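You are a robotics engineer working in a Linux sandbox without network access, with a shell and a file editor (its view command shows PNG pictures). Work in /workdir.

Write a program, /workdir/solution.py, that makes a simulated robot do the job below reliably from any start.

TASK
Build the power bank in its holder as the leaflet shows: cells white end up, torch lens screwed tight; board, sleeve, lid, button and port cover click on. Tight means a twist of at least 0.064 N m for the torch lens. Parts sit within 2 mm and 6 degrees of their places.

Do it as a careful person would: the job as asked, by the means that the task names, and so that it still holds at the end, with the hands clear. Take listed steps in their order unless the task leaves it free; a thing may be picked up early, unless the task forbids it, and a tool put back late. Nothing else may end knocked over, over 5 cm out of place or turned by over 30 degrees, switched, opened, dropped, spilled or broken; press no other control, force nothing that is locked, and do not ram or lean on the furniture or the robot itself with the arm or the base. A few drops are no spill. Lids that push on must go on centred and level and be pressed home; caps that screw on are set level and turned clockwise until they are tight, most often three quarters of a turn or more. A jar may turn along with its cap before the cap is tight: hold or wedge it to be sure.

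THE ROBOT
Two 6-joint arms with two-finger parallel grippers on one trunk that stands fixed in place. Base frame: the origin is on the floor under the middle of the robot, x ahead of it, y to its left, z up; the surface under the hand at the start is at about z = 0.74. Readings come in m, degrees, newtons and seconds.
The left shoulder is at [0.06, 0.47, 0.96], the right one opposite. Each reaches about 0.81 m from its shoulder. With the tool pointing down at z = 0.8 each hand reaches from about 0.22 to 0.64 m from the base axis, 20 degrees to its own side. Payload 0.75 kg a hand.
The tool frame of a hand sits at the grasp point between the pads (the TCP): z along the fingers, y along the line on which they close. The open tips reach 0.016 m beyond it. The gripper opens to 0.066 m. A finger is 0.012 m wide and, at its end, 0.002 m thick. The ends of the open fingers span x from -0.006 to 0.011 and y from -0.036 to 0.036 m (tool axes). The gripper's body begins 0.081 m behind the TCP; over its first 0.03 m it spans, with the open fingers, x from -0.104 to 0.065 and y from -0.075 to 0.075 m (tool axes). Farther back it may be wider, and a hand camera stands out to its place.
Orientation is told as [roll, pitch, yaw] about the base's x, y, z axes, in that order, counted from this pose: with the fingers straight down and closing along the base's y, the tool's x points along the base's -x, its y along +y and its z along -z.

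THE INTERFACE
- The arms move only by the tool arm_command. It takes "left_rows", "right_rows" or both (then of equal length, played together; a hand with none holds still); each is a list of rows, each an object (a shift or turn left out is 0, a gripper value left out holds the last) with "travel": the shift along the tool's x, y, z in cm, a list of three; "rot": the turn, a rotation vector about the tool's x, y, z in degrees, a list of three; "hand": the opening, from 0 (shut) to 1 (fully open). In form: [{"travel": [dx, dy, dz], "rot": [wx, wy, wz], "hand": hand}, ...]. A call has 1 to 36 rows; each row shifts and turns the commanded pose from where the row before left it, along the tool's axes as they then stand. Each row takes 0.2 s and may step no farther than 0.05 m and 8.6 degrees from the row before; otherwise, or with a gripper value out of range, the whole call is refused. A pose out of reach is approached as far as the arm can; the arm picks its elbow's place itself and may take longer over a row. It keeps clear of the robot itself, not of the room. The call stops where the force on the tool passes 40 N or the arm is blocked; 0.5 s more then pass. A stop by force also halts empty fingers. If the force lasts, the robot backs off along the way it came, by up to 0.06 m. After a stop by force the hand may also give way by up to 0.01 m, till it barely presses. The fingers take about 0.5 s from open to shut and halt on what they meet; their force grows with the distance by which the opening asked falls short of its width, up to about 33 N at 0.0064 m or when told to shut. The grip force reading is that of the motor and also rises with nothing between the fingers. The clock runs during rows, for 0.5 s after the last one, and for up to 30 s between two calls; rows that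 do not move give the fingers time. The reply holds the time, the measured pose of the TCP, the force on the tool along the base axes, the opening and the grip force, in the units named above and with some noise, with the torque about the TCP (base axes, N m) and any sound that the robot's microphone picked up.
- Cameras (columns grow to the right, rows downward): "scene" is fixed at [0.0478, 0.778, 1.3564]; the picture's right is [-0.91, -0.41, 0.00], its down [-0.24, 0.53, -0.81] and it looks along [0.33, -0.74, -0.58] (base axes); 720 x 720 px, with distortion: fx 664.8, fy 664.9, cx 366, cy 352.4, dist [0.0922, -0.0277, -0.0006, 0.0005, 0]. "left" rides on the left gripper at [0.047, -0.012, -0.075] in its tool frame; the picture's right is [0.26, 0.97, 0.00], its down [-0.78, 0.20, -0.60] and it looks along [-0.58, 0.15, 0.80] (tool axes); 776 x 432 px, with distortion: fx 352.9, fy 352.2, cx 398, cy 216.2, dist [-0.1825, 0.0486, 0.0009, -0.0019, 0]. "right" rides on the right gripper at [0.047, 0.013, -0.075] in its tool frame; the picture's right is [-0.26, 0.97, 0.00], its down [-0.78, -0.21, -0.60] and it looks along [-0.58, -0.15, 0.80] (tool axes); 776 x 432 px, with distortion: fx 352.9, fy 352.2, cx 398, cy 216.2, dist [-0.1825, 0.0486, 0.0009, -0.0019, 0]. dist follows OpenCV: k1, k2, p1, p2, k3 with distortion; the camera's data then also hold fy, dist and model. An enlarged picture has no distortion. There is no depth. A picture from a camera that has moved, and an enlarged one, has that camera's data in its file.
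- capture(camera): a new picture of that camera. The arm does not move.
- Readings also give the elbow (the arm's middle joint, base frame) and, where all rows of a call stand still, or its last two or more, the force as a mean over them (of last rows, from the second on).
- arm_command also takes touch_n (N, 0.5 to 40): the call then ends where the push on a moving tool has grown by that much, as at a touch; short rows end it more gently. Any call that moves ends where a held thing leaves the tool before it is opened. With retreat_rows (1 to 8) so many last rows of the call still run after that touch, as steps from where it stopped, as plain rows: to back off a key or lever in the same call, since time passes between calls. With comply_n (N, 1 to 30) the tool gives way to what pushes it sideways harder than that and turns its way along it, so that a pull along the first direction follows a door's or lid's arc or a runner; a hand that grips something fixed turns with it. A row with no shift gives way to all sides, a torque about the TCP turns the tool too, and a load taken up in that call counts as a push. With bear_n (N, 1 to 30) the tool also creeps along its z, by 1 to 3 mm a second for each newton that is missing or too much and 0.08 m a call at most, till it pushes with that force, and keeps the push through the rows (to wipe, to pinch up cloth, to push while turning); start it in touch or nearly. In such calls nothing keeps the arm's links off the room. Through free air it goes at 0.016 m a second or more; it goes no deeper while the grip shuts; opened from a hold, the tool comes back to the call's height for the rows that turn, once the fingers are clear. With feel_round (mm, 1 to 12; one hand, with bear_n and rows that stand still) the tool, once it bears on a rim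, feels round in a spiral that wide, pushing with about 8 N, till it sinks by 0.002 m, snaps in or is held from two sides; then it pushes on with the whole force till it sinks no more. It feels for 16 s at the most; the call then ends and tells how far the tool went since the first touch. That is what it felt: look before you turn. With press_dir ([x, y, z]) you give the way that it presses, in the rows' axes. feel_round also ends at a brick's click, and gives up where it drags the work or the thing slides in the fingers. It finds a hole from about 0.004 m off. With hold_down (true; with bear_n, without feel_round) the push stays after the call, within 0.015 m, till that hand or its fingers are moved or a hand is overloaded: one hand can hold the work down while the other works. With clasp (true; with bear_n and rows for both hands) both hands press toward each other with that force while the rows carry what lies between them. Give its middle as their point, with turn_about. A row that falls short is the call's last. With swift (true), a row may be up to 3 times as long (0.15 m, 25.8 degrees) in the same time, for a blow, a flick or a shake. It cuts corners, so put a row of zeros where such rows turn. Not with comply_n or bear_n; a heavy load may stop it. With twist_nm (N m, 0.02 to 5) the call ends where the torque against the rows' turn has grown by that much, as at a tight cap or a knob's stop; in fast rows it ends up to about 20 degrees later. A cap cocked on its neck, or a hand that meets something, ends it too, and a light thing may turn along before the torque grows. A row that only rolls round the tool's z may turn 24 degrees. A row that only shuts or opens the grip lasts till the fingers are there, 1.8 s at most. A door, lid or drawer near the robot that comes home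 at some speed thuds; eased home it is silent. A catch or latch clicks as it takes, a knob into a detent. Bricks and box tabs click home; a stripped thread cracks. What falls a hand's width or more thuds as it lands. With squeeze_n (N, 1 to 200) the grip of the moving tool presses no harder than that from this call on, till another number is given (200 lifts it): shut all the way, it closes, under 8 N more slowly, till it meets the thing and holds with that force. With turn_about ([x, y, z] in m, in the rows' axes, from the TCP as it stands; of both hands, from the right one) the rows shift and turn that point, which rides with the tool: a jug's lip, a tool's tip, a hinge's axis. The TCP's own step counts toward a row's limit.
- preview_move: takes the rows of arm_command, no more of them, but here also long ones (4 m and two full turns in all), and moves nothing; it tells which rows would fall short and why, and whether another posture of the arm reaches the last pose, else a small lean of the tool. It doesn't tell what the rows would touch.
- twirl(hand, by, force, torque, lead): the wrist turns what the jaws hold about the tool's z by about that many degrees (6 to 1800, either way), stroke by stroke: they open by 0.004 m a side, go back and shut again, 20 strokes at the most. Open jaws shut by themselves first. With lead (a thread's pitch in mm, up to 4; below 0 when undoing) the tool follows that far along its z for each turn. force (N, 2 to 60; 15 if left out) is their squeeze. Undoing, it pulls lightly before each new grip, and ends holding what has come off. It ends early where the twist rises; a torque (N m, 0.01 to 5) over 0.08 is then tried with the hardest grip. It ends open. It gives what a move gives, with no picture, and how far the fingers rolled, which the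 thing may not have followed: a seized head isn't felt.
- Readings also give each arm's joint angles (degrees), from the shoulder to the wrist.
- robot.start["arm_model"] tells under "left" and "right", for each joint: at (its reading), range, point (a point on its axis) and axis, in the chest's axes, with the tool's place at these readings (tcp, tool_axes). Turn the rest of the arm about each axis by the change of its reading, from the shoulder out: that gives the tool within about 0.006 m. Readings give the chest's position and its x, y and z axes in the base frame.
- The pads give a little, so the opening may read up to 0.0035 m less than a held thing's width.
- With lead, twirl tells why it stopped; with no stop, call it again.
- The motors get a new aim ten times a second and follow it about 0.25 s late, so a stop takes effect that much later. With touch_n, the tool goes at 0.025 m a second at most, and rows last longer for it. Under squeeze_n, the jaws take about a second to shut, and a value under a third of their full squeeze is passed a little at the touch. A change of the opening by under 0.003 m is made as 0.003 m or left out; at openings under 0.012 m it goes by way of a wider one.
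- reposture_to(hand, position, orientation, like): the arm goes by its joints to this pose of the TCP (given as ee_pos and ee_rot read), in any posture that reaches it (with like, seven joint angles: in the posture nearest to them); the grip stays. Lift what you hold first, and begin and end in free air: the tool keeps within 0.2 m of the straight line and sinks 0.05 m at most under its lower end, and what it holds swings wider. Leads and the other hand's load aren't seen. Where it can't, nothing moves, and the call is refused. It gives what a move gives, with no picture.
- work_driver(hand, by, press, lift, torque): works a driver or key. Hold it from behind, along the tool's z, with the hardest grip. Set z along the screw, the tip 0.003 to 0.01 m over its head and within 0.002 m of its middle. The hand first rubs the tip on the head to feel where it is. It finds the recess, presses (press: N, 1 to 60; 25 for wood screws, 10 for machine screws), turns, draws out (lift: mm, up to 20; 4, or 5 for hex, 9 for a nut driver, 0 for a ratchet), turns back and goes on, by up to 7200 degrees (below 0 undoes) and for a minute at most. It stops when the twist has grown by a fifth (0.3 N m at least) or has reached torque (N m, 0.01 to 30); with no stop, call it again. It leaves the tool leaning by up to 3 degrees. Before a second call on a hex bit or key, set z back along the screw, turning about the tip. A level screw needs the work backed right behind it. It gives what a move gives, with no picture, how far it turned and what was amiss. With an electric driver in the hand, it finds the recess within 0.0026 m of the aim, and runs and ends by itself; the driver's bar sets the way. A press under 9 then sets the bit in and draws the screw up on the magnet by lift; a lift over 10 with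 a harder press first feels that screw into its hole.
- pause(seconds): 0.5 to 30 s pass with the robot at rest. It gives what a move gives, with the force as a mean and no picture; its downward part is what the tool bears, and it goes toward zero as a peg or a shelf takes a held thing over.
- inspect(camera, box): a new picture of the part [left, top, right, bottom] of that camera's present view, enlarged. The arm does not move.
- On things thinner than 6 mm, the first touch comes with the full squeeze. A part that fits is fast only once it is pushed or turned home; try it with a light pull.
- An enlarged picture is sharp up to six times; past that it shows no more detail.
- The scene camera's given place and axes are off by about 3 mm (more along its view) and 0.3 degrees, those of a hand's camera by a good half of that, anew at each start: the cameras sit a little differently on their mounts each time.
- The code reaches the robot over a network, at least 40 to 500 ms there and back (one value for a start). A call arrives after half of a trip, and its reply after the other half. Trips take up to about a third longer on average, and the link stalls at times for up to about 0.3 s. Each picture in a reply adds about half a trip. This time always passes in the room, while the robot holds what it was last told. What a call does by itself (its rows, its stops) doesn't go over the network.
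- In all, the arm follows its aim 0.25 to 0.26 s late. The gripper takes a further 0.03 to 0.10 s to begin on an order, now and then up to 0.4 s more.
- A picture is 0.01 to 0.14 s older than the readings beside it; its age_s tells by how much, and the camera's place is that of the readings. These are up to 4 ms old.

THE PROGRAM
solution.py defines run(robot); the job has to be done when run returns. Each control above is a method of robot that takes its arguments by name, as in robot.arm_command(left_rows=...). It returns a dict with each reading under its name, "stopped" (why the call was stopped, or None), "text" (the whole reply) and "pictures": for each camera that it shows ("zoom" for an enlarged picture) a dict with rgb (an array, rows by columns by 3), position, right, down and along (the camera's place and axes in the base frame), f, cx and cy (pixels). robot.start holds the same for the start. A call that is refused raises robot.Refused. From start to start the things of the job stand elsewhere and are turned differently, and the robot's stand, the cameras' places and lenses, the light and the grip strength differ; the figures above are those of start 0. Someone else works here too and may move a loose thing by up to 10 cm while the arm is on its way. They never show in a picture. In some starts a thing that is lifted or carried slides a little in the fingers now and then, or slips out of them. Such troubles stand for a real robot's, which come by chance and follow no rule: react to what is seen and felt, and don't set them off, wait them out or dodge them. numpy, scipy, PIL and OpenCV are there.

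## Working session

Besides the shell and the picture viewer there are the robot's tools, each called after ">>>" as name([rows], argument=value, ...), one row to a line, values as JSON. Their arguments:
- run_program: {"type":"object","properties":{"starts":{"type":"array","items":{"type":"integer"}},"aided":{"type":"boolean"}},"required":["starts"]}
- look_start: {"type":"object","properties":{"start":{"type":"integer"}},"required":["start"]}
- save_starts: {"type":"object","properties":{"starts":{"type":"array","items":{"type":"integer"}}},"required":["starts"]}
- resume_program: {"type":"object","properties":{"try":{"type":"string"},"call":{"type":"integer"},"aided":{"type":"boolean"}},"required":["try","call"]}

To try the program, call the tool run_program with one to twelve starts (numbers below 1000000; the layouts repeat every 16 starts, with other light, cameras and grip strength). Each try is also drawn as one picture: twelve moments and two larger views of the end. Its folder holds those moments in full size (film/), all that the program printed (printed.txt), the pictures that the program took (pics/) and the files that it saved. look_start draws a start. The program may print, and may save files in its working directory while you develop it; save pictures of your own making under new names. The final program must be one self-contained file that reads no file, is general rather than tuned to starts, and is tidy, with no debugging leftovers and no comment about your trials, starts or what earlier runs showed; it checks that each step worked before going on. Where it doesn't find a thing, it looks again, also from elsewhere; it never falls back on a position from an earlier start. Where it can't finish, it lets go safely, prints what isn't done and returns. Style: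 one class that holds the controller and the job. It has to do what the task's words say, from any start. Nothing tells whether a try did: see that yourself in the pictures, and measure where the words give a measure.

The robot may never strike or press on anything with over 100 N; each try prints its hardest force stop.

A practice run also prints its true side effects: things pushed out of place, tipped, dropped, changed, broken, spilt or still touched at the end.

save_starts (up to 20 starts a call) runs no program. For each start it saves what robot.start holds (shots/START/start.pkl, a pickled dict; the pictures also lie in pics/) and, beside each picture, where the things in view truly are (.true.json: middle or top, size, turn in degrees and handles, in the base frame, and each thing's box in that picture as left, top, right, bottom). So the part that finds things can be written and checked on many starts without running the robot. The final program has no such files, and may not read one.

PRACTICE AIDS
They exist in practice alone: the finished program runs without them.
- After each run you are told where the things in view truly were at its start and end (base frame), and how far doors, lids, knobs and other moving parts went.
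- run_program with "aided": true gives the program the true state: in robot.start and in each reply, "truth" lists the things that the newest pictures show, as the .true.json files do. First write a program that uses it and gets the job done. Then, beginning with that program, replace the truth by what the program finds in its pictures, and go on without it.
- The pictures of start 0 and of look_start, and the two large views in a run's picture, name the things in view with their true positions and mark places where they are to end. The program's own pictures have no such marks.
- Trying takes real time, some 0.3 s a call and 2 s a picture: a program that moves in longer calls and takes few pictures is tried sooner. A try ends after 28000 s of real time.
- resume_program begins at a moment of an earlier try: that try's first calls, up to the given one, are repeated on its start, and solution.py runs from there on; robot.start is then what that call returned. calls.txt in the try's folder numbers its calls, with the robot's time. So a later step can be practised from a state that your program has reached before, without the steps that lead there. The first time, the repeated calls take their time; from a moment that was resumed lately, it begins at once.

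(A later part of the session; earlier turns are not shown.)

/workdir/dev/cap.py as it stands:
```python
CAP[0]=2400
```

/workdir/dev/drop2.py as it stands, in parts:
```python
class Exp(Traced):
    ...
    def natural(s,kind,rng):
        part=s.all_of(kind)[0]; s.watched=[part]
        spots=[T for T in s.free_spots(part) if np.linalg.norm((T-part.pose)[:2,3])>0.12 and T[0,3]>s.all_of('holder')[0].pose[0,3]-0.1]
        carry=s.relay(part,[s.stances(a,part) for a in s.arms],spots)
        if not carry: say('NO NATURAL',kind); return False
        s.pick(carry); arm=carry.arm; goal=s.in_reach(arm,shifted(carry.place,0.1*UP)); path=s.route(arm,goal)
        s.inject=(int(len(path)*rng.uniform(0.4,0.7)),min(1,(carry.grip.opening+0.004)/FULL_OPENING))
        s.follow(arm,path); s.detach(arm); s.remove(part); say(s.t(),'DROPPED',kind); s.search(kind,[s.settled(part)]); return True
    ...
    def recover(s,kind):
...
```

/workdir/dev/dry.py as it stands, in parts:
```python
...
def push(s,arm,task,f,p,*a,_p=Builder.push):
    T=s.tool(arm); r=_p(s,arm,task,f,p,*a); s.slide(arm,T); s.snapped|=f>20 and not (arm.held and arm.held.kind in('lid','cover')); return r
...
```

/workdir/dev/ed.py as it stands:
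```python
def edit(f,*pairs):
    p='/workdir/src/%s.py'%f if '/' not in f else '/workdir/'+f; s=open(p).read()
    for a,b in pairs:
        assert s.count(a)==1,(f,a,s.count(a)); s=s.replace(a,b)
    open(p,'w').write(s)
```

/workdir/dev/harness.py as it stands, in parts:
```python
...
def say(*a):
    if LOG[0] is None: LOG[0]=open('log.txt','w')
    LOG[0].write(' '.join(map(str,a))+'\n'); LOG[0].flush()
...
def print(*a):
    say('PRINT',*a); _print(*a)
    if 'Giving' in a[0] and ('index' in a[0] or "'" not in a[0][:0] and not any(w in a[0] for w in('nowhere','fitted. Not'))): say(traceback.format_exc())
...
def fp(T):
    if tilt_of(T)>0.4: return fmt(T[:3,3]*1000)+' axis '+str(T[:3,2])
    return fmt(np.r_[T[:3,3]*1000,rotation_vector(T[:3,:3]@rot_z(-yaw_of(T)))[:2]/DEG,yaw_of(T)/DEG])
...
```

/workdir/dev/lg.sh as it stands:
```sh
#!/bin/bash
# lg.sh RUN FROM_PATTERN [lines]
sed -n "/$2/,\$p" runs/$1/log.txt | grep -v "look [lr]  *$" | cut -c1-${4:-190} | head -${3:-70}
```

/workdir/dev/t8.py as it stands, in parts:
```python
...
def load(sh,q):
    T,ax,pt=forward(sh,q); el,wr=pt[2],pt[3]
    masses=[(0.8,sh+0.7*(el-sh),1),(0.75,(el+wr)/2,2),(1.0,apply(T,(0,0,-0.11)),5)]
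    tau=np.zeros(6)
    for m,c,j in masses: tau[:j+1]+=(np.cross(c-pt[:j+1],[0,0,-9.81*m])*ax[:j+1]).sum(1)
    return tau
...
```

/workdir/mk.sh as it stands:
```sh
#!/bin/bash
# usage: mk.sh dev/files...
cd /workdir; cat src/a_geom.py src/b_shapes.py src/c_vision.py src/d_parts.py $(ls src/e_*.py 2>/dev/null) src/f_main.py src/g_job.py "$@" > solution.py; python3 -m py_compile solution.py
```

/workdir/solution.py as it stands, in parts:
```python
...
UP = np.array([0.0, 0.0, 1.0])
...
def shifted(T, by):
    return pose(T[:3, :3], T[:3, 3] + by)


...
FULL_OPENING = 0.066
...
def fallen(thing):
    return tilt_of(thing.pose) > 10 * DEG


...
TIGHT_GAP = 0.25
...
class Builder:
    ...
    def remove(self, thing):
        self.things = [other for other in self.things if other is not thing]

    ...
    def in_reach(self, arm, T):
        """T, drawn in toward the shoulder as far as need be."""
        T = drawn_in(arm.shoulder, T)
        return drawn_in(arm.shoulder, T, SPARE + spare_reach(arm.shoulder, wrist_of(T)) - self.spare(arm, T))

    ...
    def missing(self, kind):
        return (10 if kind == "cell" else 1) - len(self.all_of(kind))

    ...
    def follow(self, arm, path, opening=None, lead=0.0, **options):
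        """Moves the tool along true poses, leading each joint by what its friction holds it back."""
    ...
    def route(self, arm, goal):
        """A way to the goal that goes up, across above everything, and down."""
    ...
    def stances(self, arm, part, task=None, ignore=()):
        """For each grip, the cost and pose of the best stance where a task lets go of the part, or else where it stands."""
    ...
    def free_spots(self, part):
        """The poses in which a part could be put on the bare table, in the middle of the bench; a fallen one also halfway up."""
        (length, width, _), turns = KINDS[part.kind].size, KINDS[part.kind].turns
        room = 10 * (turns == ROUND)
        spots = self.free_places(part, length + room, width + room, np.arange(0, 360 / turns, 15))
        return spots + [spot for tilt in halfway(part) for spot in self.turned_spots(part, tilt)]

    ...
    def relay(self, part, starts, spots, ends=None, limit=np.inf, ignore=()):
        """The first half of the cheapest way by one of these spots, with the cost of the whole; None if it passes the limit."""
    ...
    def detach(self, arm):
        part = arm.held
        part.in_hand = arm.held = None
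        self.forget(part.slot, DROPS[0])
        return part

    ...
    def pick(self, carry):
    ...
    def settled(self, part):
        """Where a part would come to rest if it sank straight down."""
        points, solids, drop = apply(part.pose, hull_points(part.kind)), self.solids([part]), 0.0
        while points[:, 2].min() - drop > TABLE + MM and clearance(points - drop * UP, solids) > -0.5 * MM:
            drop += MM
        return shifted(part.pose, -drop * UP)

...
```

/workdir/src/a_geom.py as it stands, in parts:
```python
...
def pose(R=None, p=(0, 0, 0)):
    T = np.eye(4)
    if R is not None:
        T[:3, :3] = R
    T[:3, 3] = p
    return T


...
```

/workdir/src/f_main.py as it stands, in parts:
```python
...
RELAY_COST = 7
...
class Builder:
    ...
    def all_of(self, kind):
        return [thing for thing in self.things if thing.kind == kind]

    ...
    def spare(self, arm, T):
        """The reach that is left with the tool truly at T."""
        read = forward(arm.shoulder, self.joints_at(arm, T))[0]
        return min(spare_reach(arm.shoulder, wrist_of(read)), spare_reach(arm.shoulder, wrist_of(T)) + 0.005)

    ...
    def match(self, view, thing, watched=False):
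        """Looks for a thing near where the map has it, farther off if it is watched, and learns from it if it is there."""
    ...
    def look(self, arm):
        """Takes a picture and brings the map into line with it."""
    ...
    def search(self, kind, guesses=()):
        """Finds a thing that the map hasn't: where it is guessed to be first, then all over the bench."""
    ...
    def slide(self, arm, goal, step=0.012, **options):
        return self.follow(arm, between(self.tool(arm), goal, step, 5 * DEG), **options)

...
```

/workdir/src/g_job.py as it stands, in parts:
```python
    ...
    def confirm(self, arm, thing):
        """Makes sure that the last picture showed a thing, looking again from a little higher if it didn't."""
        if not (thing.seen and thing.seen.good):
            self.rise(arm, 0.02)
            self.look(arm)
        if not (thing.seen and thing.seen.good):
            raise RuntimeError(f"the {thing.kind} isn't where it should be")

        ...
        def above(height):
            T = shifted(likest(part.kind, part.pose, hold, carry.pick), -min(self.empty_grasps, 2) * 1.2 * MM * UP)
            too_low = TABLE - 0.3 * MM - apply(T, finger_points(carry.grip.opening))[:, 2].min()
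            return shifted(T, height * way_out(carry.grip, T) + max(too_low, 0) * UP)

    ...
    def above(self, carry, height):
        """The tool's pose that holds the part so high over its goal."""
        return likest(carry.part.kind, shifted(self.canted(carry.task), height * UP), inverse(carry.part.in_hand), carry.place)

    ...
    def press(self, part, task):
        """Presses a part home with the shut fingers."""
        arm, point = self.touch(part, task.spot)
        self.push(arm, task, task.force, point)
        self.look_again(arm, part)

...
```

```bash
cd /workdir; python3 - <<'E'
import pickle,numpy as np
T=pickle.load(open('runs/036_start131/tape.pkl','rb'))
print(type(T),len(T)); 
for k in (430,432,433,434,435):
    t=T[k] if not isinstance(T,dict) else T.get(k)
    print(k,str(t)[:900],'\n')
E
sed -n 1,60p dev/harness.py | cut -c1-260
```

```text
<class 'tuple'> 4

import pickle,time,os,json,traceback
np.set_printoptions(suppress=True,precision=2,linewidth=200)
U6=np.r_[[1000]*3,[1/DEG]*3]
LOG=[None]
def say(*a):
    if LOG[0] is None: LOG[0]=open('log.txt','w')
    LOG[0].write(' '.join(map(str,a))+'\n'); LOG[0].flush()
_print=print
def print(*a):
    say('PRINT',*a); _print(*a)
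    if 'Giving' in a[0] and ('index' in a[0] or "'" not in a[0][:0] and not any(w in a[0] for w in('nowhere','fitted. Not'))): say(traceback.format_exc())
def fmt(v): return '['+' '.join('%.1f'%x for x in v)+']'
def fp(T):
    if tilt_of(T)>0.4: return fmt(T[:3,3]*1000)+' axis '+str(T[:3,2])
    return fmt(np.r_[T[:3,3]*1000,rotation_vector(T[:3,:3]@rot_z(-yaw_of(T)))[:2]/DEG,yaw_of(T)/DEG])
CAP=[1e9]
class Proxy:
    def __init__(s,robot,n=0): s.r=robot; s.start=robot.start; s.n=n; s.Refused=robot.Refused; s.tape=open('tape.pkl','wb'); s.keep('start',{},robot.start)
    def keep(s,name,kw,r):
        r=dict(r); r['pictures']={k:{a:b for a,b in p.items() if a!='rgb'} for k,p in r.get('pictures',{}).items()}
        pickle.dump((s.n,name,kw,r),s.tape); s.tape.flush()
    def __getattr__(s,name):
        def call(**kw):
            try: r=getattr(s.r,name)(**kw)
            except s.Refused as e: say('   ! refused',name,e); raise
            s.n+=1; s.keep(name,kw,r)
            if r.get('t',0)>CAP[0]: raise TimeoutError('cap')
            extra=[l[:110] for l in r.get('text','').split('\n') if l and not l.startswith(('left_','right_','chest','t:','left joints','right joints','stops so far'))]
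            if extra and name not in('capture','inspect'): say('   !',s.n,extra)
            return r
        return call
def cpu(): return time.process_time()
class Traced(Builder):
    def t(s): return '%d %.0fs'%(s.robot.n,s.reply['t'])
    def look(s,arm,*a,**k):
        v=super().look(arm,*a,**k)
        if s.things: say(s.t(),'look',arm.name[0],' '.join('%s%s:%d/%.2f/%.0f'%(t.kind,'' if t.seen.good else '?',t.seen.count,t.seen.share,t.seen.surprise) for t in s.things if t.seen and (t is arm.held or any(t is w for w in s.watched) or t.seen.count>25 and
        s.snap(arm,v); return v
    def snap(s,arm,v):
        with open('views.pkl','ab') as f: pickle.dump((s.robot.n,arm.name,v.pose,s.reply[arm.name+'_width'],nudged(arm.mount,arm.error[MOUNT]),[(t.kind,t.pose,t.seen and t.seen.good,t is arm.held) for t in s.things]),f)
    def attach(s,arm,part,*a):
        super().attach(arm,part,*a); part.in_hand0=inverse(part.in_hand); say(s.t(),'attach',part.kind,'width %.1f'%(s.reply[arm.name+'_width']*1000),s.reply[arm.name+'_gripper_force'])
    def steer(s,arm,goal,slack,point=TIP_MIDDLE,*a,**k):
        s.watch=(goal,point); s.misses=[]
        try: r=super().steer(arm,goal,slack,point,*a,**k)
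        finally: s.watch=None
        say(s.t(),'steer',len(s.misses),' '.join(s.misses[-2:])); return r
    def correct(s,arm,miss,point):
        if s.watch: s.misses.append(fmt(miss*U6))
        super().correct(arm,miss,point)
    watch=None; carry=None; pushing=None
    def send(s,arm,*a,**k):
        r=super().send(arm,*a,**k); s.trace(arm); return r
    def trace(s,arm):
        if s.pushing is not None: say('    p',s.robot.n,fmt((apply(s.tool(arm),s.pushing[0])-s.pushing[1])*1000),'F',fmt(s.reply[arm.name+'_ft_force']))
        elif s.watch is None and s.carry is not None and arm.held is s.carry.part:
            D=inverse(s.canted(s.carry.task))@arm.held.pose
            if D[2,3]<s.carry.task.top+0.002 and np.hypot(*D[:2,3])<0.01: say('    f',s.robot.n,fp(D),'F',fmt(s.reply[arm.name+'_ft_force']))
    def push(s,arm,task,force,point,*a):Traceback (most recent call last):
  File "<stdin>", line 5, in <module>
IndexError: tuple index out of range
```

```bash
cd /workdir; python3 - <<'E'
import glob,re,collections
n=collections.Counter(); bad=collections.defaultdict(list)
for f in glob.glob('runs/03[256]_start*/log.txt'):
    L=open(f).read().split('\n')
    for i,l in enumerate(L):
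        m=re.search(r'attach (\w+)',l)
        if m and ' steer ' in L[i-1] and ' look ' in L[i-2] and ' look ' in L[i-3]:
            k=m.group(1); n[k]+=1
            if k!='cell':
                q=re.search(k+r'(\??):(\d+)/([\d.]+)/(\d+)',L[i-2])
                if not q or q.group(1): bad[k].append(q.group(0) if q else None)
print(n); print(dict(bad))
E
```

```text
Counter({'cell': 373, 'sleeve': 72, 'board': 65, 'shallow': 49, 'lid': 48, 'cover': 48, 'red': 47, 'lens': 40, 'blue': 39, 'deep': 37, 'button': 31})
{'board': ['board?:170/0.52/1', 'board?:164/0.54/1']}
```

```bash
cd /workdir; cat > dev/tape.py <<'E'
import pickle
def tape(d):
    out={}
    with open('/workdir/runs/%s/tape.pkl'%d,'rb') as f:
        while True:
            try: n,name,kw,r=pickle.load(f)
            except EOFError: return out
            out[n]=(name,kw,r)
E
python3 - <<'E'
import sys; sys.path.insert(0,'/workdir/dev')
from tape import tape
import numpy as np
T=tape('036_start131')
for k in (430,432,434,435,436):
    name,kw,r=T[k]; print(k,name,[ (x['travel'],x['rot']) for x in kw.get('right_rows',[])][-6:]); print(r['text'][:900],'\n')
print({k:[(j['range']) for j in v['joints']] if 'joints' in v else v.keys() for k,v in T[0][2]['arm_model'].items()} if 0 else T[0][2]['arm_model']['right']['range'])
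E
sed -n 95,208p src/a_geom.py
```

```text
430 arm_command [([-0.42, 0.09, 0.37], [-0.81, -1.88, -4.9]), ([-0.0, 0.0, 0.0], [0.0, -0.0, -0.0]), ([0.5, -0.31, 1.21], [-0.04, 0.0, -0.07]), ([0.5, -0.32, 1.21], [-0.03, 0.01, -0.05]), ([0.25, -0.38, 0.98], [0.25, -0.35, -0.27]), ([0.0, -0.0, -0.0], [0.0, 0.0, 0.0])]
t: 697.2
left_ee_pos: [0.3324, 0.4027, 0.994]
left_ee_rot: [1.5, -4.1, -29.2]
left_ft_force: [0.1, -0.7, 0.2]
left_torque: [-0.02, 0.01, -0.02]
left_width: 0.066
left_gripper_force: 0.2
left_joint angles: [14.2, -16.1, 0.0, 119.9, -0.4, 71.8, -14.9]
left_elbow: [0.0349, 0.4761, 1.2651]
right_ee_pos: [0.4624, 0.0353, 0.8507]
right_ee_rot: [10.1, -27.7, 85.0]
right_ft_force: [-4.4, -3.7, -0.3]
right_torque: [-0.09, 0.02, 0.05]
right_width: 0.0364
right_gripper_force: 32.4
right_joint angles: [43.8, 63.6, 0.0, 29.4, 26.8, 74.2, -48.3]
right_elbow: [0.273, -0.266, 1.0401]
right joints allow a turn about the tool's z of: [220.0, -120.0]
chest position: [0.0, 0.0, 0.96]
chest axes: [[1.0, 0.0, 0.0], [0.0, 1.0, 0.0], [0.0, 0.0, 1.0]] 

432 arm_command [([0.17, -0.12, 0.61], [-0.37, 0.84, 0.22]), ([-0.07, -0.16, 0.16], [0.22, -0.17, 0.11]), ([0.01, -0.1, 0.16], [0.17, -0.16, 0.04]), ([-0.09, -0.07, 0.16], [0.14, -0.46, -0.23]), ([-0.0, -0.0, -0.0], [-0.0, -0.0, -0.0])]
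t: 699.1
left_ee_pos: [0.3324, 0.4027, 0.994]
left_ee_rot: [1.5, -4.1, -29.2]
left_ft_force: [-0.4, -0.3, -0.4]
left_torque: [0.03, 0.01, 0.03]
left_width: 0.066
left_gripper_force: 0.2
left_joint angles: [14.2, -16.1, 0.0, 119.9, -0.4, 71.8, -14.9]
left_elbow: [0.0349, 0.4761, 1.2651]
right_ee_pos: [0.4689, 0.0402, 0.839]
right_ee_rot: [9.8, -28.0, 84.7]
right_ft_force: [-0.4, 0.4, 1.5]
right_torque: [-0.04, 0.05, 0.03]
right_width: 0.0364
right_gripper_force: 32.3
right_joint angles: [43.7, 68.2, 0.0, 22.4, 26.4, 75.7, -46.9]
right_elbow: [0.277, -0.262, 1.0158]
right joints allow a turn about the tool's z of: [220.0, -120.0]
chest position: [0.0, 0.0, 0.96]
chest axes: [[1.0, 0.0, 0.0], [0.0, 1.0, 0.0], [0.0, 0.0, 1.0]] 

434 arm_command [([-1.22, -0.09, -1.78], [1.31, -1.38, -0.86]), ([0.0, -0.0, 0.0], [-0.0, -0.0, 0.0]), ([1.42, -0.0, 1.91], [-1.19, 1.42, 0.89]), ([0.33, -0.01, 0.44], [-0.28, 0.33, 0.2]), ([0.33, -0.0, 0.45], [-0.27, 0.33, 0.21]), ([-0.0, -0.0, -0.0], [-0.0, -0.0, -0.0])]
t: 701.3
left_ee_pos: [0.3324, 0.4027, 0.994]
left_ee_rot: [1.5, -4.2, -29.2]
left_ft_force: [-0.3, -0.1, 0.2]
left_torque: [-0.01, 0.01, 0.04]
left_width: 0.066
left_gripper_force: 0.1
left_joint angles: [14.2, -16.1, 0.0, 119.9, -0.4, 71.8, -14.9]
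left_elbow: [0.0349, 0.4761, 1.2651]
right_ee_pos: [0.4707, 0.0413, 0.8388]
right_ee_rot: [9.7, -28.3, 84.4]
right_ft_force: [-3.5, -3.6, 5.9]
right_torque: [0.04, -0.06, -0.08]
right_width: 0.0364
right_gripper_force: 32.3
right_joint angles: [43.7, 69.0, 0.0, 20.9, 26.5, 76.0, -46.6]
right_elbow: [0.278, -0.262, 1.012]
right joints allow a turn about the tool's z of: [220.0, -120.0]
chest position: [-0.0001, 0.0, 0.96]
chest axes: [[1.0, 0.0, 0.0001], [0.0, 1.0, 0.0], [-0.0001, 0.0, 1.0]] 

435 arm_command [([-2.02, 0.19, -2.83], [1.59, -2.05, -1.55]), ([0.0, 0.0, 0.0], [-0.0, 0.0, -0.0]), ([1.43, 0.01, 1.91], [-1.19, 1.42, 0.88]), ([0.32, -0.01, 0.44], [-0.27, 0.33, 0.21]), ([0.33, -0.0, 0.45], [-0.28, 0.33, 0.2]), ([-0.0, -0.0, -0.0], [0.0, 0.0, 0.0])]
t: 703.1
left_ee_pos: [0.3324, 0.4027, 0.994]
left_ee_rot: [1.5, -4.2, -29.2]
left_ft_force: [-0.9, -1.0, -0.1]
left_torque: [0.02, 0.02, -0.02]
left_width: 0.066
left_gripper_force: 0.1
left_joint angles: [14.2, -16.1, 0.0, 119.9, -0.4, 71.8, -14.9]
left_elbow: [0.0349, 0.4761, 1.2651]
right_ee_pos: [0.4702, 0.0409, 0.8388]
right_ee_rot: [9.7, -28.6, 84.9]
right_ft_force: [-1.0, -2.1, 5.2]
right_torque: [-0.01, -0.11, -0.03]
right_width: 0.0364
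right_gripper_force: 32.2
right_joint angles: [43.6, 68.3, 0.0, 22.4, 26.9, 75.4, -47.6]
right_elbow: [0.278, -0.263, 1.0161]
right joints allow a turn about the tool's z of: [220.0, -120.0]
chest position: [-0.0001, 0.0, 0.96]
chest axes: [[1.0, 0.0, 0.0001], [0.0, 1.0, 0.0], [-0.0001, 0.0, 1.0]] 

436 arm_command [([-2.01, 0.13, -2.84], [1.72, -2.07, -1.32]), ([-0.0, 0.0, 0.0], [0.0, -0.0, 0.0]), ([1.42, 0.0, 1.91], [-1.18, 1.42, 0.89]), ([0.32, -0.0, 0.44], [-0.28, 0.33, 0.2]), ([0.33, -0.01, 0.45], [-0.27, 0.33, 0.21]), ([-0.0, 0.0, -0.0], [-0.0, -0.0, -0.0])]
t: 705.0
left_ee_pos: [0.3324, 0.4027, 0.994]
left_ee_rot: [1.5, -4.2, -29.2]
left_ft_force: [-0.1, -0.9, 0.0]
left_torque: [0.01, 0.0, 0.01]
left_width: 0.066
left_gripper_force: 0.1
left_joint angles: [14.2, -16.1, 0.0, 119.9, -0.4, 71.8, -14.9]
left_elbow: [0.0349, 0.4761, 1.2651]
right_ee_pos: [0.4671, 0.0426, 0.8389]
right_ee_rot: [9.8, -28.4, 84.9]
right_ft_force: [-3.4, -5.4, 7.0]
right_torque: [0.02, -0.05, -0.05]
right_width: 0.0364
right_gripper_force: 32.2
right_joint angles: [43.9, 68.1, 0.0, 22.8, 26.8, 75.2, -47.3]
right_elbow: [0.2769, -0.2619, 1.0167]
right joints allow a turn about the tool's z of: [220.0, -120.0]
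chest position: [-0.0001, 0.0, 0.96]
chest axes: [[1.0, 0.0, 0.0001], [0.0, 1.0, 0.0], [-0.0001, 0.0, 1.0]] 

[[-175.0, 175.0], [-104.0, 70.0], [0.0, 0.0], [2.0, 178.0], [-175.0, 175.0], [-105.0, 126.0], [-175.0, 175.0]]


def spread_of(shift, turn):
    """The covariance of a twist from its standard deviations in mm and degrees."""
    return np.diag(np.r_[np.broadcast_to(shift, 3) * MM, np.broadcast_to(turn, 3) * DEG] ** 2)


def yaw_of(T):
    return np.arctan2(T[1, 0], T[0, 0])


def tilt_of(T):
    return np.arccos(np.clip(T[2, 2], -1, 1))


def wrap(angle, period=2 * np.pi):
    return (angle + period / 2) % period - period / 2


def unit(v):
    v = np.asarray(v, float)
    return v / np.maximum(np.linalg.norm(v, axis=-1, keepdims=True), 1e-12)


def skew(v):
    return np.array([[0, -v[2], v[1]], [v[2], 0, -v[0]], [-v[1], v[0], 0]])


def orthonormal(R):
    u, _, vt = np.linalg.svd(R)
    return u @ vt


def between(A, B, step, turn):
    """Poses on the straight way from A to B, A left out."""
    d = difference(B, A)
    n = int(max(1, np.ceil(np.linalg.norm(d[:3]) / step), np.ceil(np.linalg.norm(d[3:]) / turn)))
    return [nudged(A, d * k / n) for k in range(1, n + 1)]


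# ---------------------------------------------------------------- kinematics

UPPER_ARM = np.array([0.05955, 0.0, 0.30])
FOREARM = 0.30
WRIST = 0.19974
LONGEST = 0.603
JOINT_LOW = np.array([-175, -104, 2, -175, -105, -175]) * DEG
JOINT_HIGH = np.array([175, 70, 178, 175, 126, 175]) * DEG


def forward(shoulder, q):
    """The tool's pose, and the axis of each joint with a point on it."""
    R1 = rot_z(q[0])
    R2 = R1 @ rot_y(q[1])
    R3 = R2 @ rot_y(q[2])
    R4 = R3 @ rot_z(q[3])
    R5 = R4 @ rot_y(q[4])
    elbow = shoulder + R2 @ UPPER_ARM
    wrist = elbow + FOREARM * R3[:, 2]
    axes = np.array([UP, R1[:, 1], R1[:, 1], R3[:, 2], R4[:, 1], R5[:, 2]])
    points = np.array([shoulder, shoulder, elbow, wrist, wrist, wrist])
    return pose(R5 @ rot_z(q[5]), wrist + WRIST * R5[:, 2]), axes, points


def jacobian(shoulder, q, at=None):
    """How a point that rides with the tool (the TCP if none is given) shifts and turns with each joint."""
    T, axes, points = forward(shoulder, q)
    return np.vstack([np.cross(axes, (T[:3, 3] if at is None else at) - points).T, axes.T])


def spare_reach(shoulder, wrist):
    """How much farther out the wrist could go at its height before the elbow is straight or the shoulder at its stop."""
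    w = wrist - shoulder
    out, _, up = rot_y(JOINT_HIGH[1] - 0.7 * DEG) @ UPPER_ARM
    straight = np.sqrt(np.maximum(LONGEST ** 2 - w[..., 2] ** 2, 0.01))
    stopped = out + np.sqrt(np.maximum(FOREARM ** 2 - np.minimum(w[..., 2] - up, 0) ** 2, 0))
    return np.minimum(straight, stopped) - np.hypot(w[..., 0], w[..., 1])


def wrist_of(T):
    return T[..., :3, 3] - WRIST * T[..., :3, 2]


def drawn_in(shoulder, T, spare=0.0):
    """T shifted level toward the shoulder till so much reach is to spare."""
    return shifted(T, unit((wrist_of(T) - shoulder) * (1, 1, 0)) * min(spare_reach(shoulder, wrist_of(T)) - spare, 0))


def joints_for(shoulder, T):
    """The elbow-up joint angles for a tool pose; for one out of reach, those of the stretched arm."""
    w = wrist_of(T) - shoulder
    upper, offset = np.linalg.norm(UPPER_ARM), np.arctan2(UPPER_ARM[0], UPPER_ARM[2])
    bend = np.arccos(np.clip((w @ w - upper ** 2 - FOREARM ** 2) / (2 * upper * FOREARM), -1, 1))
    lean = np.arctan2(np.hypot(w[0], w[1]), w[2]) - np.arctan2(FOREARM * np.sin(bend), upper + FOREARM * np.cos(bend))
    waist = np.arctan2(w[1], w[0])
    R = (rot_z(waist) @ rot_y(lean + bend)).T @ T[:3, :3]
    return np.array([waist, lean - offset, bend + offset, np.arctan2(R[1, 2], R[0, 2]),
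                     np.arccos(np.clip(R[2, 2], -1, 1)), np.arctan2(R[2, 1], -R[2, 0])])


def read_pose(reply, hand):
    roll, pitch, yaw = np.array(reply[hand + "_ee_rot"]) * DEG
    return pose(rot_z(yaw) @ rot_y(pitch) @ rot_x(roll) @ DOWN, reply[hand + "_ee_pos"])


def read_angles(T):
    """A tool's orientation as the robot tells it."""
    R = T[:3, :3] @ DOWN
    return (np.array([np.arctan2(R[2, 1], R[2, 2]), -np.arcsin(R[2, 0]), yaw_of(R)]) / DEG).tolist()


def camera_pose(picture):
    return pose(orthonormal(np.array([picture["right"], picture["down"], picture["along"]], float).T), picture["position"])
```

```bash
cd /workdir; python3 - <<'E'
import sys; sys.path.insert(0,'/workdir/dev'); from ed import edit
edit('g_job',
("""        front = self.all_of("holder")[0].pose[0, 3] - 0.21
        rim =""","""        rim ="""),
("for x in front + np.arange(0.03, 0.3, 0.02)","for x in self.front() + np.arange(0.03, 0.3, 0.02)"),
("""    def free_places(self""",'''    def front(self):
        """The x of the table's edge."""
        return self.all_of("holder")[0].pose[0, 3] - 0.21

    def free_places(self'''),
("""        hopes = first.min(0) + second.min(0) + RELAY_COST
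""","""        stops = RELAY_COST + (np.maximum(self.front() + BRINK - spots[:, 0, 3], 0) / 0.04) ** 2
        hopes = first.min(0) + second.min(0) + stops
"""),
("carry.cost += RELAY_COST + carry.then.cost","carry.cost += stops[index] + carry.then.cost"),
("""        self.slide(arm, above(0.006))
        self.look(arm)
""","""        self.slide(arm, above(0.006))
        self.look(arm)
        self.confirm(arm, part)
"""),
("""            self.confirm(carry.arm, carry.part)
        if task.over:""","""            self.confirm(carry.arm, carry.part)
            if self.spare(carry.arm, self.above(carry, task.entry)) < -0.003:
                raise RuntimeError(f"the {carry.part.kind} is held too askew to reach its place")
        if task.over:"""),
("""        self.release(arm, task, 0.03)
        if task.tips:""","""        pushed_home = self.snapped
        self.release(arm, task, 0.03)
        if task.tips:"""),
("""            self.look(arm)
            self.confirm(arm, part)

    def release""","""            self.look(arm)
            self.confirm(arm, part)
        if self.snapped and not pushed_home and task.spot is not None:
            self.press(part, task)

    def release"""),
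("""        self.push(arm, task, task.force, point)
        self.look_again""","""        snapped, self.snapped = self.snapped, False
        self.push(arm, task, task.force, point)
        self.snapped |= snapped
        self.look_again"""))
edit('f_main',("RELAY_COST = 7\n","RELAY_COST = 6.5\nBRINK = 0.11\n"))
E
dev/lg.sh 036_start126 "PLAN sleeve" 60 170 | grep -vE "^    [fp]"; grep -h "relay" runs/036_start*/log.txt | sed 's/.*PLAN \([a-z]*\) .* relay \[\([0-9.]*\).*/\1 \2/' | sort | uniq -c | sort -k2,2 -k3,3n | awk '{printf "%s:%s ", $2,$3}'
```

```text
486 914s PLAN sleeve [569.9 -291.7 739.6 0.1 -0.4 101.9] right direct cost 1.9 lean 24 at [15.0 -0.0 73.7] cpu 0.4
489 920s look r holder:11/1.00/1 
489 920s PLAN sleeve [569.9 -291.7 739.6 0.1 -0.4 101.9] right direct cost 2.0 lean 24 at [15.0 -0.0 73.7] cpu 0.3
492 927s look r sleeve:399/0.76/5 
494 929s look r sleeve:369/0.76/4 
495 932s steer 1 [-0.2 0.7 1.1 0.1 0.1 0.2]
496 934s attach sleeve width 50.7 32.4
   ! 497 ['stopped in row 4 (right hand): the held thing left the tool; the commanded pose is now the measured one']
PRINT Trying again: the sleeve left the fingers.
499 938s ROUND sleeve [568.0 -292.0 740.4 0.0 -0.1 102.0]
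502 946s look r holder?:0/0.00/0 
508 960s look r holder?:0/0.00/0 
510 967s look r holder?:2/1.00/0 
513 973s FOUND [569.0 -293.1 740.0 0.0 0.1 103.2] cpu 0
513 973s PLAN sleeve [569.0 -293.1 740.0 0.0 0.1 103.2] right direct cost 2.6 lean -24 at [-15.0 -0.0 73.7] cpu 0.2
517 984s look r holder?:22/0.36/0 shallow?:103/0.29/3 sleeve:377/0.84/4 
519 987s look r red?:124/0.35/0 holder?:22/0.23/0 shallow?:115/0.23/3 sleeve:423/0.79/4 
521 992s steer 2 [0.3 1.9 3.7 0.2 -0.2 0.0] [-1.2 1.0 -0.7 0.2 0.3 0.1]
522 993s attach sleeve width 50.7 31.7
524 995s look r red?:93/0.29/1 holder?:11/0.55/0 shallow?:103/0.30/3 sleeve:410/0.93/6 hand[-1.2 -0.0 -0.2 -0.7 -0.0 -0.4]
527 1003s look r holder?:6/0.67/0 shallow:46/0.85/1 sleeve:409/0.89/1 hand[-1.2 -0.0 -0.2 -0.7 -0.0 -0.4]
530 1010s steer 3 [0.5 1.8 1.9 0.3 0.0 -0.0] [0.5 0.1 0.5 0.1 -0.1 -0.1]
532 1011s look r holder?:6/0.83/0 shallow:50/1.00/1 sleeve:406/0.89/1 hand[-1.2 -0.0 -0.2 -0.7 -0.0 -0.4]
541 1025s look r holder?:0/0.00/0 shallow?:39/0.08/1 sleeve:331/0.92/0 hand[-1.4 0.0 -0.0 -0.7 -0.1 -0.5]
547 1034s look r holder?:0/0.00/0 shallow:76/0.42/2 sleeve:330/0.91/0 hand[-1.4 0.1 -0.1 -0.7 -0.1 -0.5]
553 1044s look r holder?:0/0.00/0 shallow?:17/0.41/14 sleeve:330/0.84/0 hand[-1.4 0.1 -0.1 -0.6 0.1 -0.5]
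   push 32
   ! 560 ['heard: snap']
564 1061s look r holder?:0/0.00/0 shallow:38/0.45/13 board?:143/0.24/1 sleeve:283/0.89/0 
564 1061s REL sleeve [0.7 0.2 -0.2 0.0 -0.3 0.3] snapped
564 1061s SEC sleeve True [0.7 0.2 -0.2 0.0 -0.3 0.3]
564 1061s PLAN lid [424.4 -313.1 739.5 -0.2 0.1 113.3] right direct cost 1.9 lean 24 at [0.0 -0.0 11.9] cpu 0.2
568 1074s look r sleeve:414/0.77/8 
blue:407.6 board:268.2 board:295.8 board:346.7 board:347.1 board:348.1 board:406.7 cell:219.0 cover:407.0 lid:284.2 lid:350.2 lid:407.3 red:348.9 red:366.8 red:406.9 shallow:349.6 shallow:406.6 shallow:430.4 sleeve:283.9 sleeve:295.3 sleeve:318.9 sleeve:335.9 sleeve:347.9 sleeve:348.2 sleeve:370.0 sleeve:406.9 
```

```bash
cd /workdir; ./mk.sh dev/harness.py dev/cap.py; (python3 dev/p1.py 7 15 10 11 5 1 > /tmp/pa.txt 2>&1 &); for l in 0 3 10; do python3 dev/dry.py $l 2>&1 | grep -E "PRINT|END|Error|Trace"; done; grep relay /tmp/dry/log.txt | cut -c1-150; sleep 100; cat /tmp/pa.txt
```

```text
PRINT The power bank is built.
629 848s END cpu 25
PRINT The power bank is built.
603 802s END cpu 29
PRINT The power bank is built.
743 1059s END cpu 29
286 313s PLAN shallow [457.0 -241.0 740.0 0.0 0.0 160.0] right relay [463.0 100.0 740.0 0.0 0.0 45.0] cost 12.9 lean 32 at [15.0 -0.0 6.9] cpu 1.3
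340 401s PLAN red [543.0 -46.0 751.0 0.0 0.0 -89.0] right relay [463.0 80.0 740.0 0.0 0.0 165.0] cost 14.0 lean 40 at [0.0 0.0 7.3] cpu 1.2
397 508s PLAN board [631.0 -45.0 747.0 0.0 0.0 -89.0] right relay [463.0 80.0 740.0 0.0 0.0 -15.0] cost 21.3 lean 48 at [35.0 0.0 11.0] cpu 3.0
457 619s PLAN sleeve [666.0 -252.0 740.0 0.0 0.0 15.0] right relay [463.0 120.0 740.0 0.0 0.0 60.0] cost 13.5 lean -40 at [-15.0 -0.0 73.1] cpu 1.5
524 714s PLAN lid [450.0 -420.0 740.0 0.0 0.0 28.6] right relay [443.0 100.0 740.0 0.0 0.0 -90.0] cost 14.1 lean 40 at [15.0 -0.0 11.6] cpu 1.3
7 blu L0/7dee L8/7cel L-8/7cel L-8/7cel L0/7cel L0/7cel L0/7cel L40/23c4|dee L0/15 L32/8c4|sha R16/16 L40/7|red R-16/14 L40/6|boa R-24/24* L-48/10|sle R-16/14 L48/6|lid R-16/15 L40/7|len L32/3|cov L16/17 R48/9|but NONE cpu 66
15 blu L-32/7|dee L24/3|sha R40/4|red R40/6|boa R16/19* L32/3|sle R48/4|lid R40/4|len L16/2|cov L40/5|but L24/3 cpu 10
10 blu L24/5|dee L24/4|sha R32/13 L32/2|red R40/14 L32/3|boa R48/21* L32/3|sle R-40/13 L32/3|lid R40/14 L32/3|len L16/2|cov L32/4|but L24/3 cpu 15
11 blu L24/4|dee L16/2|sha R40/13 L24/2|red R40/14 L16/3|boa L-48/7|sle R48/14 L32/2|lid R40/15 L24/2|len L-8/1|cov L24/4|but L16/3 cpu 15
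5 blu L-8/2|dee L0/1|sha R-24/11 L0/1|red L32/4|boa L16/15* L0/1|sle R-32/10 L8/1|lid R32/10 L0/1|len L0/0|cov L8/3|but L8/2 cpu 22
1 blu L16/3|dee L16/1|sha R-16/11 L16/1|red R-24/11 L16/2|boa R8/7sle R40/17* L8/2|sle R24/10 L24/1|lid R24/10 L16/1|len L-8/1|cov L24/3|but L16/2 cpu 28
```

```bash
cd /workdir; cat dev/drop2.py; sed -n 60,130p dev/harness.py | cut -c1-240; for d in runs/034_*; do echo $d; grep -E "DROP|PRINT|RIGHTED|FAILED" $d/log.txt | cut -c1-140; done | head -70
```

```text
class Exp(Traced):
    inject=None
    def call(s,control,**kw):
        if s.inject and control=='arm_command':
            k=[x for x in kw if x.endswith('_rows')][0]; rows=kw[k]; i=min(s.inject[0],len(rows)-1); rows[i]['hand']=s.inject[1]; s.inject=None
        return super().call(control,**kw)
    def zoom(s,kind):
        c=middle_of(kind,s.all_of(kind)[0].pose); arm=min(s.arms,key=lambda a:np.linalg.norm(a.shoulder-c)); s.make_room(arm)
        s.view_from(arm,s.in_reach(arm,s.vantage(arm,c+(-0.01,0,0.15),c,12*DEG)))
        p=project(s.picture(arm),c); r=40
        s.robot.inspect(camera=arm.name,box=[int(max(p[0]-r,0)),int(max(p[1]-r,0)),int(min(p[0]+r,775)),int(min(p[1]+r,431))]); say(s.t(),'ZOOM',kind)
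    def natural(s,kind,rng):
        part=s.all_of(kind)[0]; s.watched=[part]
        spots=[T for T in s.free_spots(part) if np.linalg.norm((T-part.pose)[:2,3])>0.12 and T[0,3]>s.all_of('holder')[0].pose[0,3]-0.1]
        carry=s.relay(part,[s.stances(a,part) for a in s.arms],spots)
        if not carry: say('NO NATURAL',kind); return False
        s.pick(carry); arm=carry.arm; goal=s.in_reach(arm,shifted(carry.place,0.1*UP)); path=s.route(arm,goal)
        s.inject=(int(len(path)*rng.uniform(0.4,0.7)),min(1,(carry.grip.opening+0.004)/FULL_OPENING))
        s.follow(arm,path); s.detach(arm); s.remove(part); say(s.t(),'DROPPED',kind); s.search(kind,[s.settled(part)]); return True
    def forced(s,kind,tilts,tips):
        part=s.all_of(kind)[0]; s.watched=[part]
        carry=s.relay(part,[s.stances(a,part) for a in s.arms],[T for t in tilts for T in s.turned_spots(part,t)])
        if not carry: say('NO FORCED',kind); return False
        say(s.t(),'PLAN forced',kind,carry.arm.name,carry.grip.lean/DEG,fp(carry.task.offset))
        if tips: carry.task=changed(RECIPES['tip'],base=None,offset=carry.task.offset,tips=True)
        s.pick(carry)
        try: s.place(carry)
        except RuntimeError as e: say('TROUBLE forced',e); s.free_hands(); s.remove(part); s.search(kind,[s.settled(part)])
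        say(s.t(),'NOW',kind,fp(s.all_of(kind)[0].pose)); return True
    def recover(s,kind):
        task=changed(RECIPES[kind],kind=kind,over=None,top=0.01,base=s.all_of('holder')[0],offset=pose(None,(0,0,0.012 if kind=='sleeve' else 0.1))); s.failures=[]
        for k in range(7):
            part=s.all_of(kind)[0]; s.watched=[part]; carry=None
            if not fallen(part): say(s.t(),'RECOVERED',kind,k,fp(part.pose)); return
            try:
                carry=s.plan(part,task)
                if not carry or carry.task.base: say('NO RECOVERY',kind); return
                part=carry.part; s.watched=[part]; s.pick(carry); s.place(carry)
            except (RuntimeError,s.robot.Refused) as e:
                say(s.t(),'TROUBLE',e); s.failures+=[carry] if carry else []; s.free_hands(); s.remove(part); s.search(part.kind,[s.settled(part)])
        say('GAVE UP',kind)
    def build(s):
        s.take_stock(); seed=int(abs(s.robot.start['left_ee_pos'][0])*1e4); rng=np.random.default_rng(seed)
        for kind in ['sleeve','cover','lens','button']:
            try:
                L,W,H=np.array(KINDS[kind].size)*MM
                if kind=='sleeve': s.natural(kind,rng)
                elif kind=='button':
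                    s.zoom(kind); s.forced(kind,[resting(kind,rot_y(np.pi/2))],False) and s.forced(kind,[resting(kind,rot_x(np.pi))],False); s.zoom(kind)
                elif kind=='lens': s.forced(kind,[resting(kind,rot_y(np.pi/2))],False) and s.forced(kind,[resting(kind,rot_x(np.pi))],False)
                else: s.forced(kind,[pose(rot_y(TIPPED),(L/2,0,0.012))@pose(None,(-L/2,0,0))@resting(kind,rot_x(np.pi))],True)
                s.recover(kind)
            except (RuntimeError,LookupError,s.robot.Refused) as e: say('TROUBLE OUTER',kind,e); s.free_hands()
def run(robot):
    s=Exp(Proxy(robot))
    try: s.build()
    except Exception: say(traceback.format_exc()); _print('FAILED at',s.t())
    say(s.t(),'END cpu %.0f'%cpu())
CAP[0]=1500
    def push(s,arm,task,force,point,*a):
        s.pushing=(point,apply(s.tool(arm),point)); say('   push',force)
        try: super().push(arm,task,force,point,*a)
        finally: s.pushing=None
    def plan(s,part,task):
        c0=cpu(); c=s.carry=super().plan(part,task)
        if not c: say(s.t(),'PLAN',part.kind,fp(part.pose),'NONE cpu %.1f'%(cpu()-c0)); s.checkpoint('none%d'%s.robot.n); return c
        say(s.t(),'PLAN',c.part.kind,fp(c.part.pose),c.arm.name,'direct%s'%('/%.0f'%(c.task.cant/DEG) if c.task.cant else '') if c.task.base else 'relay '+fp(c.task.offset),'cost %.1f lean %.0f at'%(c.cost,c.grip.lean/DEG),fmt(apply(c.grip.
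    def early_fetch(s):
        c=super().early_fetch()
        if c: say(s.t(),'EARLY PLAN',c.part.kind,fp(c.part.pose),c.arm.name,fp(c.task.offset),'cost %.1f lean %.0f'%(c.cost,c.grip.lean/DEG))
        return c
    def place(s,carry):
        s.carry=carry; part=carry.part; super().place(carry); say(s.t(),'REL',part.kind,fp(inverse(s.goal(carry.task))@part.pose),s.snapped*'snapped')
    def secure(s,part,task):
        n=s.robot.n; r=super().secure(part,task)
        if s.robot.n>n or r and task.force: say(s.t(),'SEC',part.kind,r,fp(inverse(s.goal(task))@part.pose))
        return r
    def drag(s,part,spot,by):
        say(s.t(),'DRAG',part.kind,fp(part.pose),fmt(spot*1000),fmt(by*1000)); super().drag(part,spot,by); say(s.t(),'  now',fp(part.pose))
    def stroke(s,arm,task):
        r=super().stroke(arm,task); say(s.t(),'stroke %.0f'%(r[0]/DEG),r[1],s.reply[arm.name+'_torque']); return r
    def survey(s,*a,**k):
        r=super().survey(*a,**k); say(s.t(),'SURVEY',' '.join('%s%s'%(t.kind,(t.pose[:2,3]*1000).round().astype(int)) for t in s.things),'MISSING',[k for k in SIGNS if s.missing(k)]); return r
    def search_round(s,kind,near,*a):
        s.checkpoint('round%d'%s.robot.n); say(s.t(),'ROUND',kind,fp(near)); c0=cpu(); r=super().search_round(kind,near,*a); say(s.t(),'FOUND' if r else 'NOT FOUND',fp(s.things[-1].pose) if r else '','cpu %.0f'%(cpu()-c0)); return r
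    def discover_fallen(s,views,near):
        r=super().discover_fallen(views,near)
        if r:
            c=s.things[-1]; say('  ends',[[None if (w:=whiteness(v,"cell",e,s.solids([c]))) is None else round(float(w),2) for v in views] for e in (c.pose,c.pose@UPENDED)])
        return r
    def install(s,kind,*a):
        s.checkpoint(kind); return super().install(kind,*a)
    def absent_cells(s):
        r=super().absent_cells(); say(s.t(),'AUDIT absent',len(r)); return r
    def checkpoint(s,name):
        d={k:v for k,v in s.__dict__.items() if k not in('robot','reply')}
        pickle.dump((s.robot.n,d,{k:v for k,v in s.reply.items() if k!='pictures'}),open('ck_%s.pkl'%name,'wb'))
    def report(s):
        for a in s.arms: say(a.name,'err',fmt(a.error[JOINTS]/DEG),fmt(a.error[BASE]*U6),fmt(a.error[DRIFT]*U6),fmt(a.error[MOUNT]*U6))
def run(robot):
    s=Traced(Proxy(robot))
    try: s.build()
    except Exception: say(traceback.format_exc()); _print('FAILED at',s.t())
    s.checkpoint('end'); s.report(); say(s.t(),'END cpu %.0f'%cpu())
runs/034_start100
61 107s DROPPED sleeve
runs/034_start101
61 105s DROPPED sleeve
runs/034_start103
runs/034_start96
60 110s DROPPED sleeve
runs/034_start97
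runs/034_start98
```

```bash
cd /workdir; python3 - <<'E'
import sys,glob,re,os; sys.path.insert(0,'/workdir/dev')
from tape import tape
for d in sorted(glob.glob('runs/03[1256]_start*')):
    if not os.path.exists(d+'/log.txt'): continue
    L=open(d+'/log.txt').read().split('\n'); T=None
    for i,l in enumerate(L):
        m=re.match(r'PRINT.*the (\w+) left the fingers',l)
        if not m: continue
        q=re.search(r'! (\d+) .*stopped in row (\d+) \((\w+)',L[i-1])
        z=''
        if q and os.path.exists(d+'/tape.pkl'):
            T=T or tape(d[5:]); n=int(q.group(1)); h=q.group(3); z='row %s/%d z %.0f'%(q.group(2),len(T[n][1][h+'_rows']),T[n][2][h+'_ee_pos'][2]*1000-740)
        nxt=next((x for x in L[i:] if 'FOUND' in x),'')
        print(d[5:],m.group(1),z,'|',nxt.split(' ',2)[-1][:70])
E
```

```text
031_start81 cell row 4/4 z 110 | FOUND [517.0 240.8 743.9 -0.6 -1.0 -2.4] cpu 2
031_start81 cell row 4/4 z 108 | FOUND [514.1 277.8 743.7 -0.3 -0.6 -6.8] cpu 1
031_start81 red row 4/17 z 105 | FOUND [489.6 -61.6 750.5 -0.1 0.3 86.7] cpu 1
031_start81 sleeve row 5/36 z 170 | NOT FOUND  cpu 4
031_start82 cell row 4/4 z 107 | FOUND [279.9 302.9 738.9 -0.1 -0.1 -1.8] cpu 1
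031_start82 cell row 4/4 z 103 | FOUND [278.1 304.5 739.1 -0.1 -0.1 -2.3] cpu 1
031_start87 cell row 4/4 z 109 | FOUND [576.6 182.9 743.5 -0.5 -0.3 1.2] cpu 2
031_start88 sleeve row 6/25 z 215 | FOUND [614.8 -449.6 739.8 -0.0 0.1 60.9] cpu 1
032_start103 cell row 5/28 z 177 | FOUND [613.3 218.8 777.1] axis [ 0.89 -0.03 -0.46] cpu 8
032_start103 cell row 4/4 z 105 | FOUND [605.7 329.1 743.4 0.0 0.0 -2.0] cpu 1
032_start106 cell row 4/4 z 106 | FOUND [621.7 339.5 743.7 -0.3 -0.1 -7.2] cpu 2
032_start106 cover row 31/34 z 155 | FOUND [579.6 81.4 845.4 -0.2 4.1 -56.6] cpu 1
032_start99 deep row 6/28 z 135 | FOUND [381.4 166.7 739.8 -0.3 0.2 12.3] cpu 2
032_start99 cell row 4/4 z 106 | FOUND [531.3 152.3 739.3 0.1 -0.1 -0.6] cpu 2
032_start99 cell row 4/4 z 111 | FOUND [445.4 318.4 766.8] axis [ 0.01 -1.    0.01] cpu 7
032_start99 cover row 7/36 z 157 | FOUND [314.2 120.9 736.9 -0.6 -0.6 157.2] cpu 2
035_start116 cell row 4/4 z 110 | FOUND [572.4 158.3 744.2 -0.2 -0.2 -1.2] cpu 2
035_start116 board row 6/6 z 23 | FOUND [331.8 -278.6 740.1 -0.3 0.2 -159.0] cpu 2
036_start125 cell row 4/4 z 106 | FOUND [409.6 320.1 747.4 -0.8 0.1 0.6] cpu 2
036_start125 cell row 9/23 z 175 | FOUND [309.6 243.2 739.5 -0.1 -0.1 -11.8] cpu 2
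036_start126 cell row 4/4 z 108 | FOUND [416.5 265.2 766.9] axis [-0. -1.  0.] cpu 8
036_start126 sleeve row 4/4 z 111 | FOUND [569.0 -293.1 740.0 0.0 0.1 103.2] cpu 0
036_start128 cell row 15/33 z 177 | FOUND [319.5 224.3 747.7] axis [ 0.98 -0.17 -0.  ] cpu 6
036_start129 cell row 6/29 z 176 | FOUND [555.0 273.1 743.7 -0.2 -0.2 17.7] cpu 2
036_start129 sleeve row 5/36 z 215 | NOT FOUND  cpu 6
```

```bash
cd /workdir; python3 - <<'E'
s=open('dev/drop2.py').read()
a=s.index("    def natural"); b=s.index("    def forced")
s=s[:a]+'''    def natural(s,kind,rng):
        part=s.all_of(kind)[0]; s.watched=[part]
        spots=[T for T in s.free_spots(part) if np.linalg.norm((T-part.pose)[:2,3])>0.08 and T[0,3]>s.all_of('holder')[0].pose[0,3]-0.12]
        carry=s.relay(part,[s.stances(a,part) for a in s.arms],spots)
        if not carry: say('NO NATURAL',kind); return False
        s.pick(carry); arm=carry.arm; goal=s.in_reach(arm,shifted(carry.place,0.125*UP)); path=s.route(arm,goal)
        s.inject=(int(rng.uniform(4,0.6*len(path)+2)),min(1,(carry.grip.opening+0.002)/FULL_OPENING))
        s.follow(arm,path); s.detach(arm); s.remove(part); say(s.t(),'DROPPED',kind); s.search(kind,[s.settled(part)]); say(s.t(),'LIES',kind,fp(s.all_of(kind)[0].pose)); return True
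'''+s[b:]
a=s.index("        for kind in ['sleeve','cover'"); b=s.index("                s.recover(kind)")
s=s[:a]+'''        for kind in ['sleeve','sleeve','lid','sleeve','sleeve','sleeve']:
            if s.reply['t']>800: break
            try:
                s.least_gap=1.0
                if s.missing(kind) or fallen(s.all_of(kind)[0]): continue
                s.natural(kind,rng)
'''+s[b:]
s=s.replace("if not carry or carry.task.base: say('NO RECOVERY',kind); return","if not carry and s.least_gap==1: s.least_gap=TIGHT_GAP; raise RuntimeError('no plan')\n                if not carry or carry.task.base: say('NO RECOVERY',kind); return").replace("CAP[0]=1500","CAP[0]=1100")
open('dev/drop3.py','w').write(s)
E
./mk.sh dev/harness.py dev/drop3.py; tail -45 solution.py | head -30
```

```text
        spots=[T for T in s.free_spots(part) if np.linalg.norm((T-part.pose)[:2,3])>0.08 and T[0,3]>s.all_of('holder')[0].pose[0,3]-0.12]
        carry=s.relay(part,[s.stances(a,part) for a in s.arms],spots)
        if not carry: say('NO NATURAL',kind); return False
        s.pick(carry); arm=carry.arm; goal=s.in_reach(arm,shifted(carry.place,0.125*UP)); path=s.route(arm,goal)
        s.inject=(int(rng.uniform(4,0.6*len(path)+2)),min(1,(carry.grip.opening+0.002)/FULL_OPENING))
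        s.follow(arm,path); s.detach(arm); s.remove(part); say(s.t(),'DROPPED',kind); s.search(kind,[s.settled(part)]); say(s.t(),'LIES',kind,fp(s.all_of(kind)[0].pose)); return True
    def forced(s,kind,tilts,tips):
        part=s.all_of(kind)[0]; s.watched=[part]
        carry=s.relay(part,[s.stances(a,part) for a in s.arms],[T for t in tilts for T in s.turned_spots(part,t)])
        if not carry: say('NO FORCED',kind); return False
        say(s.t(),'PLAN forced',kind,carry.arm.name,carry.grip.lean/DEG,fp(carry.task.offset))
        if tips: carry.task=changed(RECIPES['tip'],base=None,offset=carry.task.offset,tips=True)
        s.pick(carry)
        try: s.place(carry)
        except RuntimeError as e: say('TROUBLE forced',e); s.free_hands(); s.remove(part); s.search(kind,[s.settled(part)])
        say(s.t(),'NOW',kind,fp(s.all_of(kind)[0].pose)); return True
    def recover(s,kind):
        task=changed(RECIPES[kind],kind=kind,over=None,top=0.01,base=s.all_of('holder')[0],offset=pose(None,(0,0,0.012 if kind=='sleeve' else 0.1))); s.failures=[]
        for k in range(7):
            part=s.all_of(kind)[0]; s.watched=[part]; carry=None
            if not fallen(part): say(s.t(),'RECOVERED',kind,k,fp(part.pose)); return
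            try:
                carry=s.plan(part,task)
                if not carry and s.least_gap==1: s.least_gap=TIGHT_GAP; raise RuntimeError('no plan')
                if not carry or carry.task.base: say('NO RECOVERY',kind); return
                part=carry.part; s.watched=[part]; s.pick(carry); s.place(carry)
            except (RuntimeError,s.robot.Refused) as e:
                say(s.t(),'TROUBLE',e); s.failures+=[carry] if carry else []; s.free_hands(); s.remove(part); s.search(part.kind,[s.settled(part)])
        say('GAVE UP',kind)
    def build(s):
```

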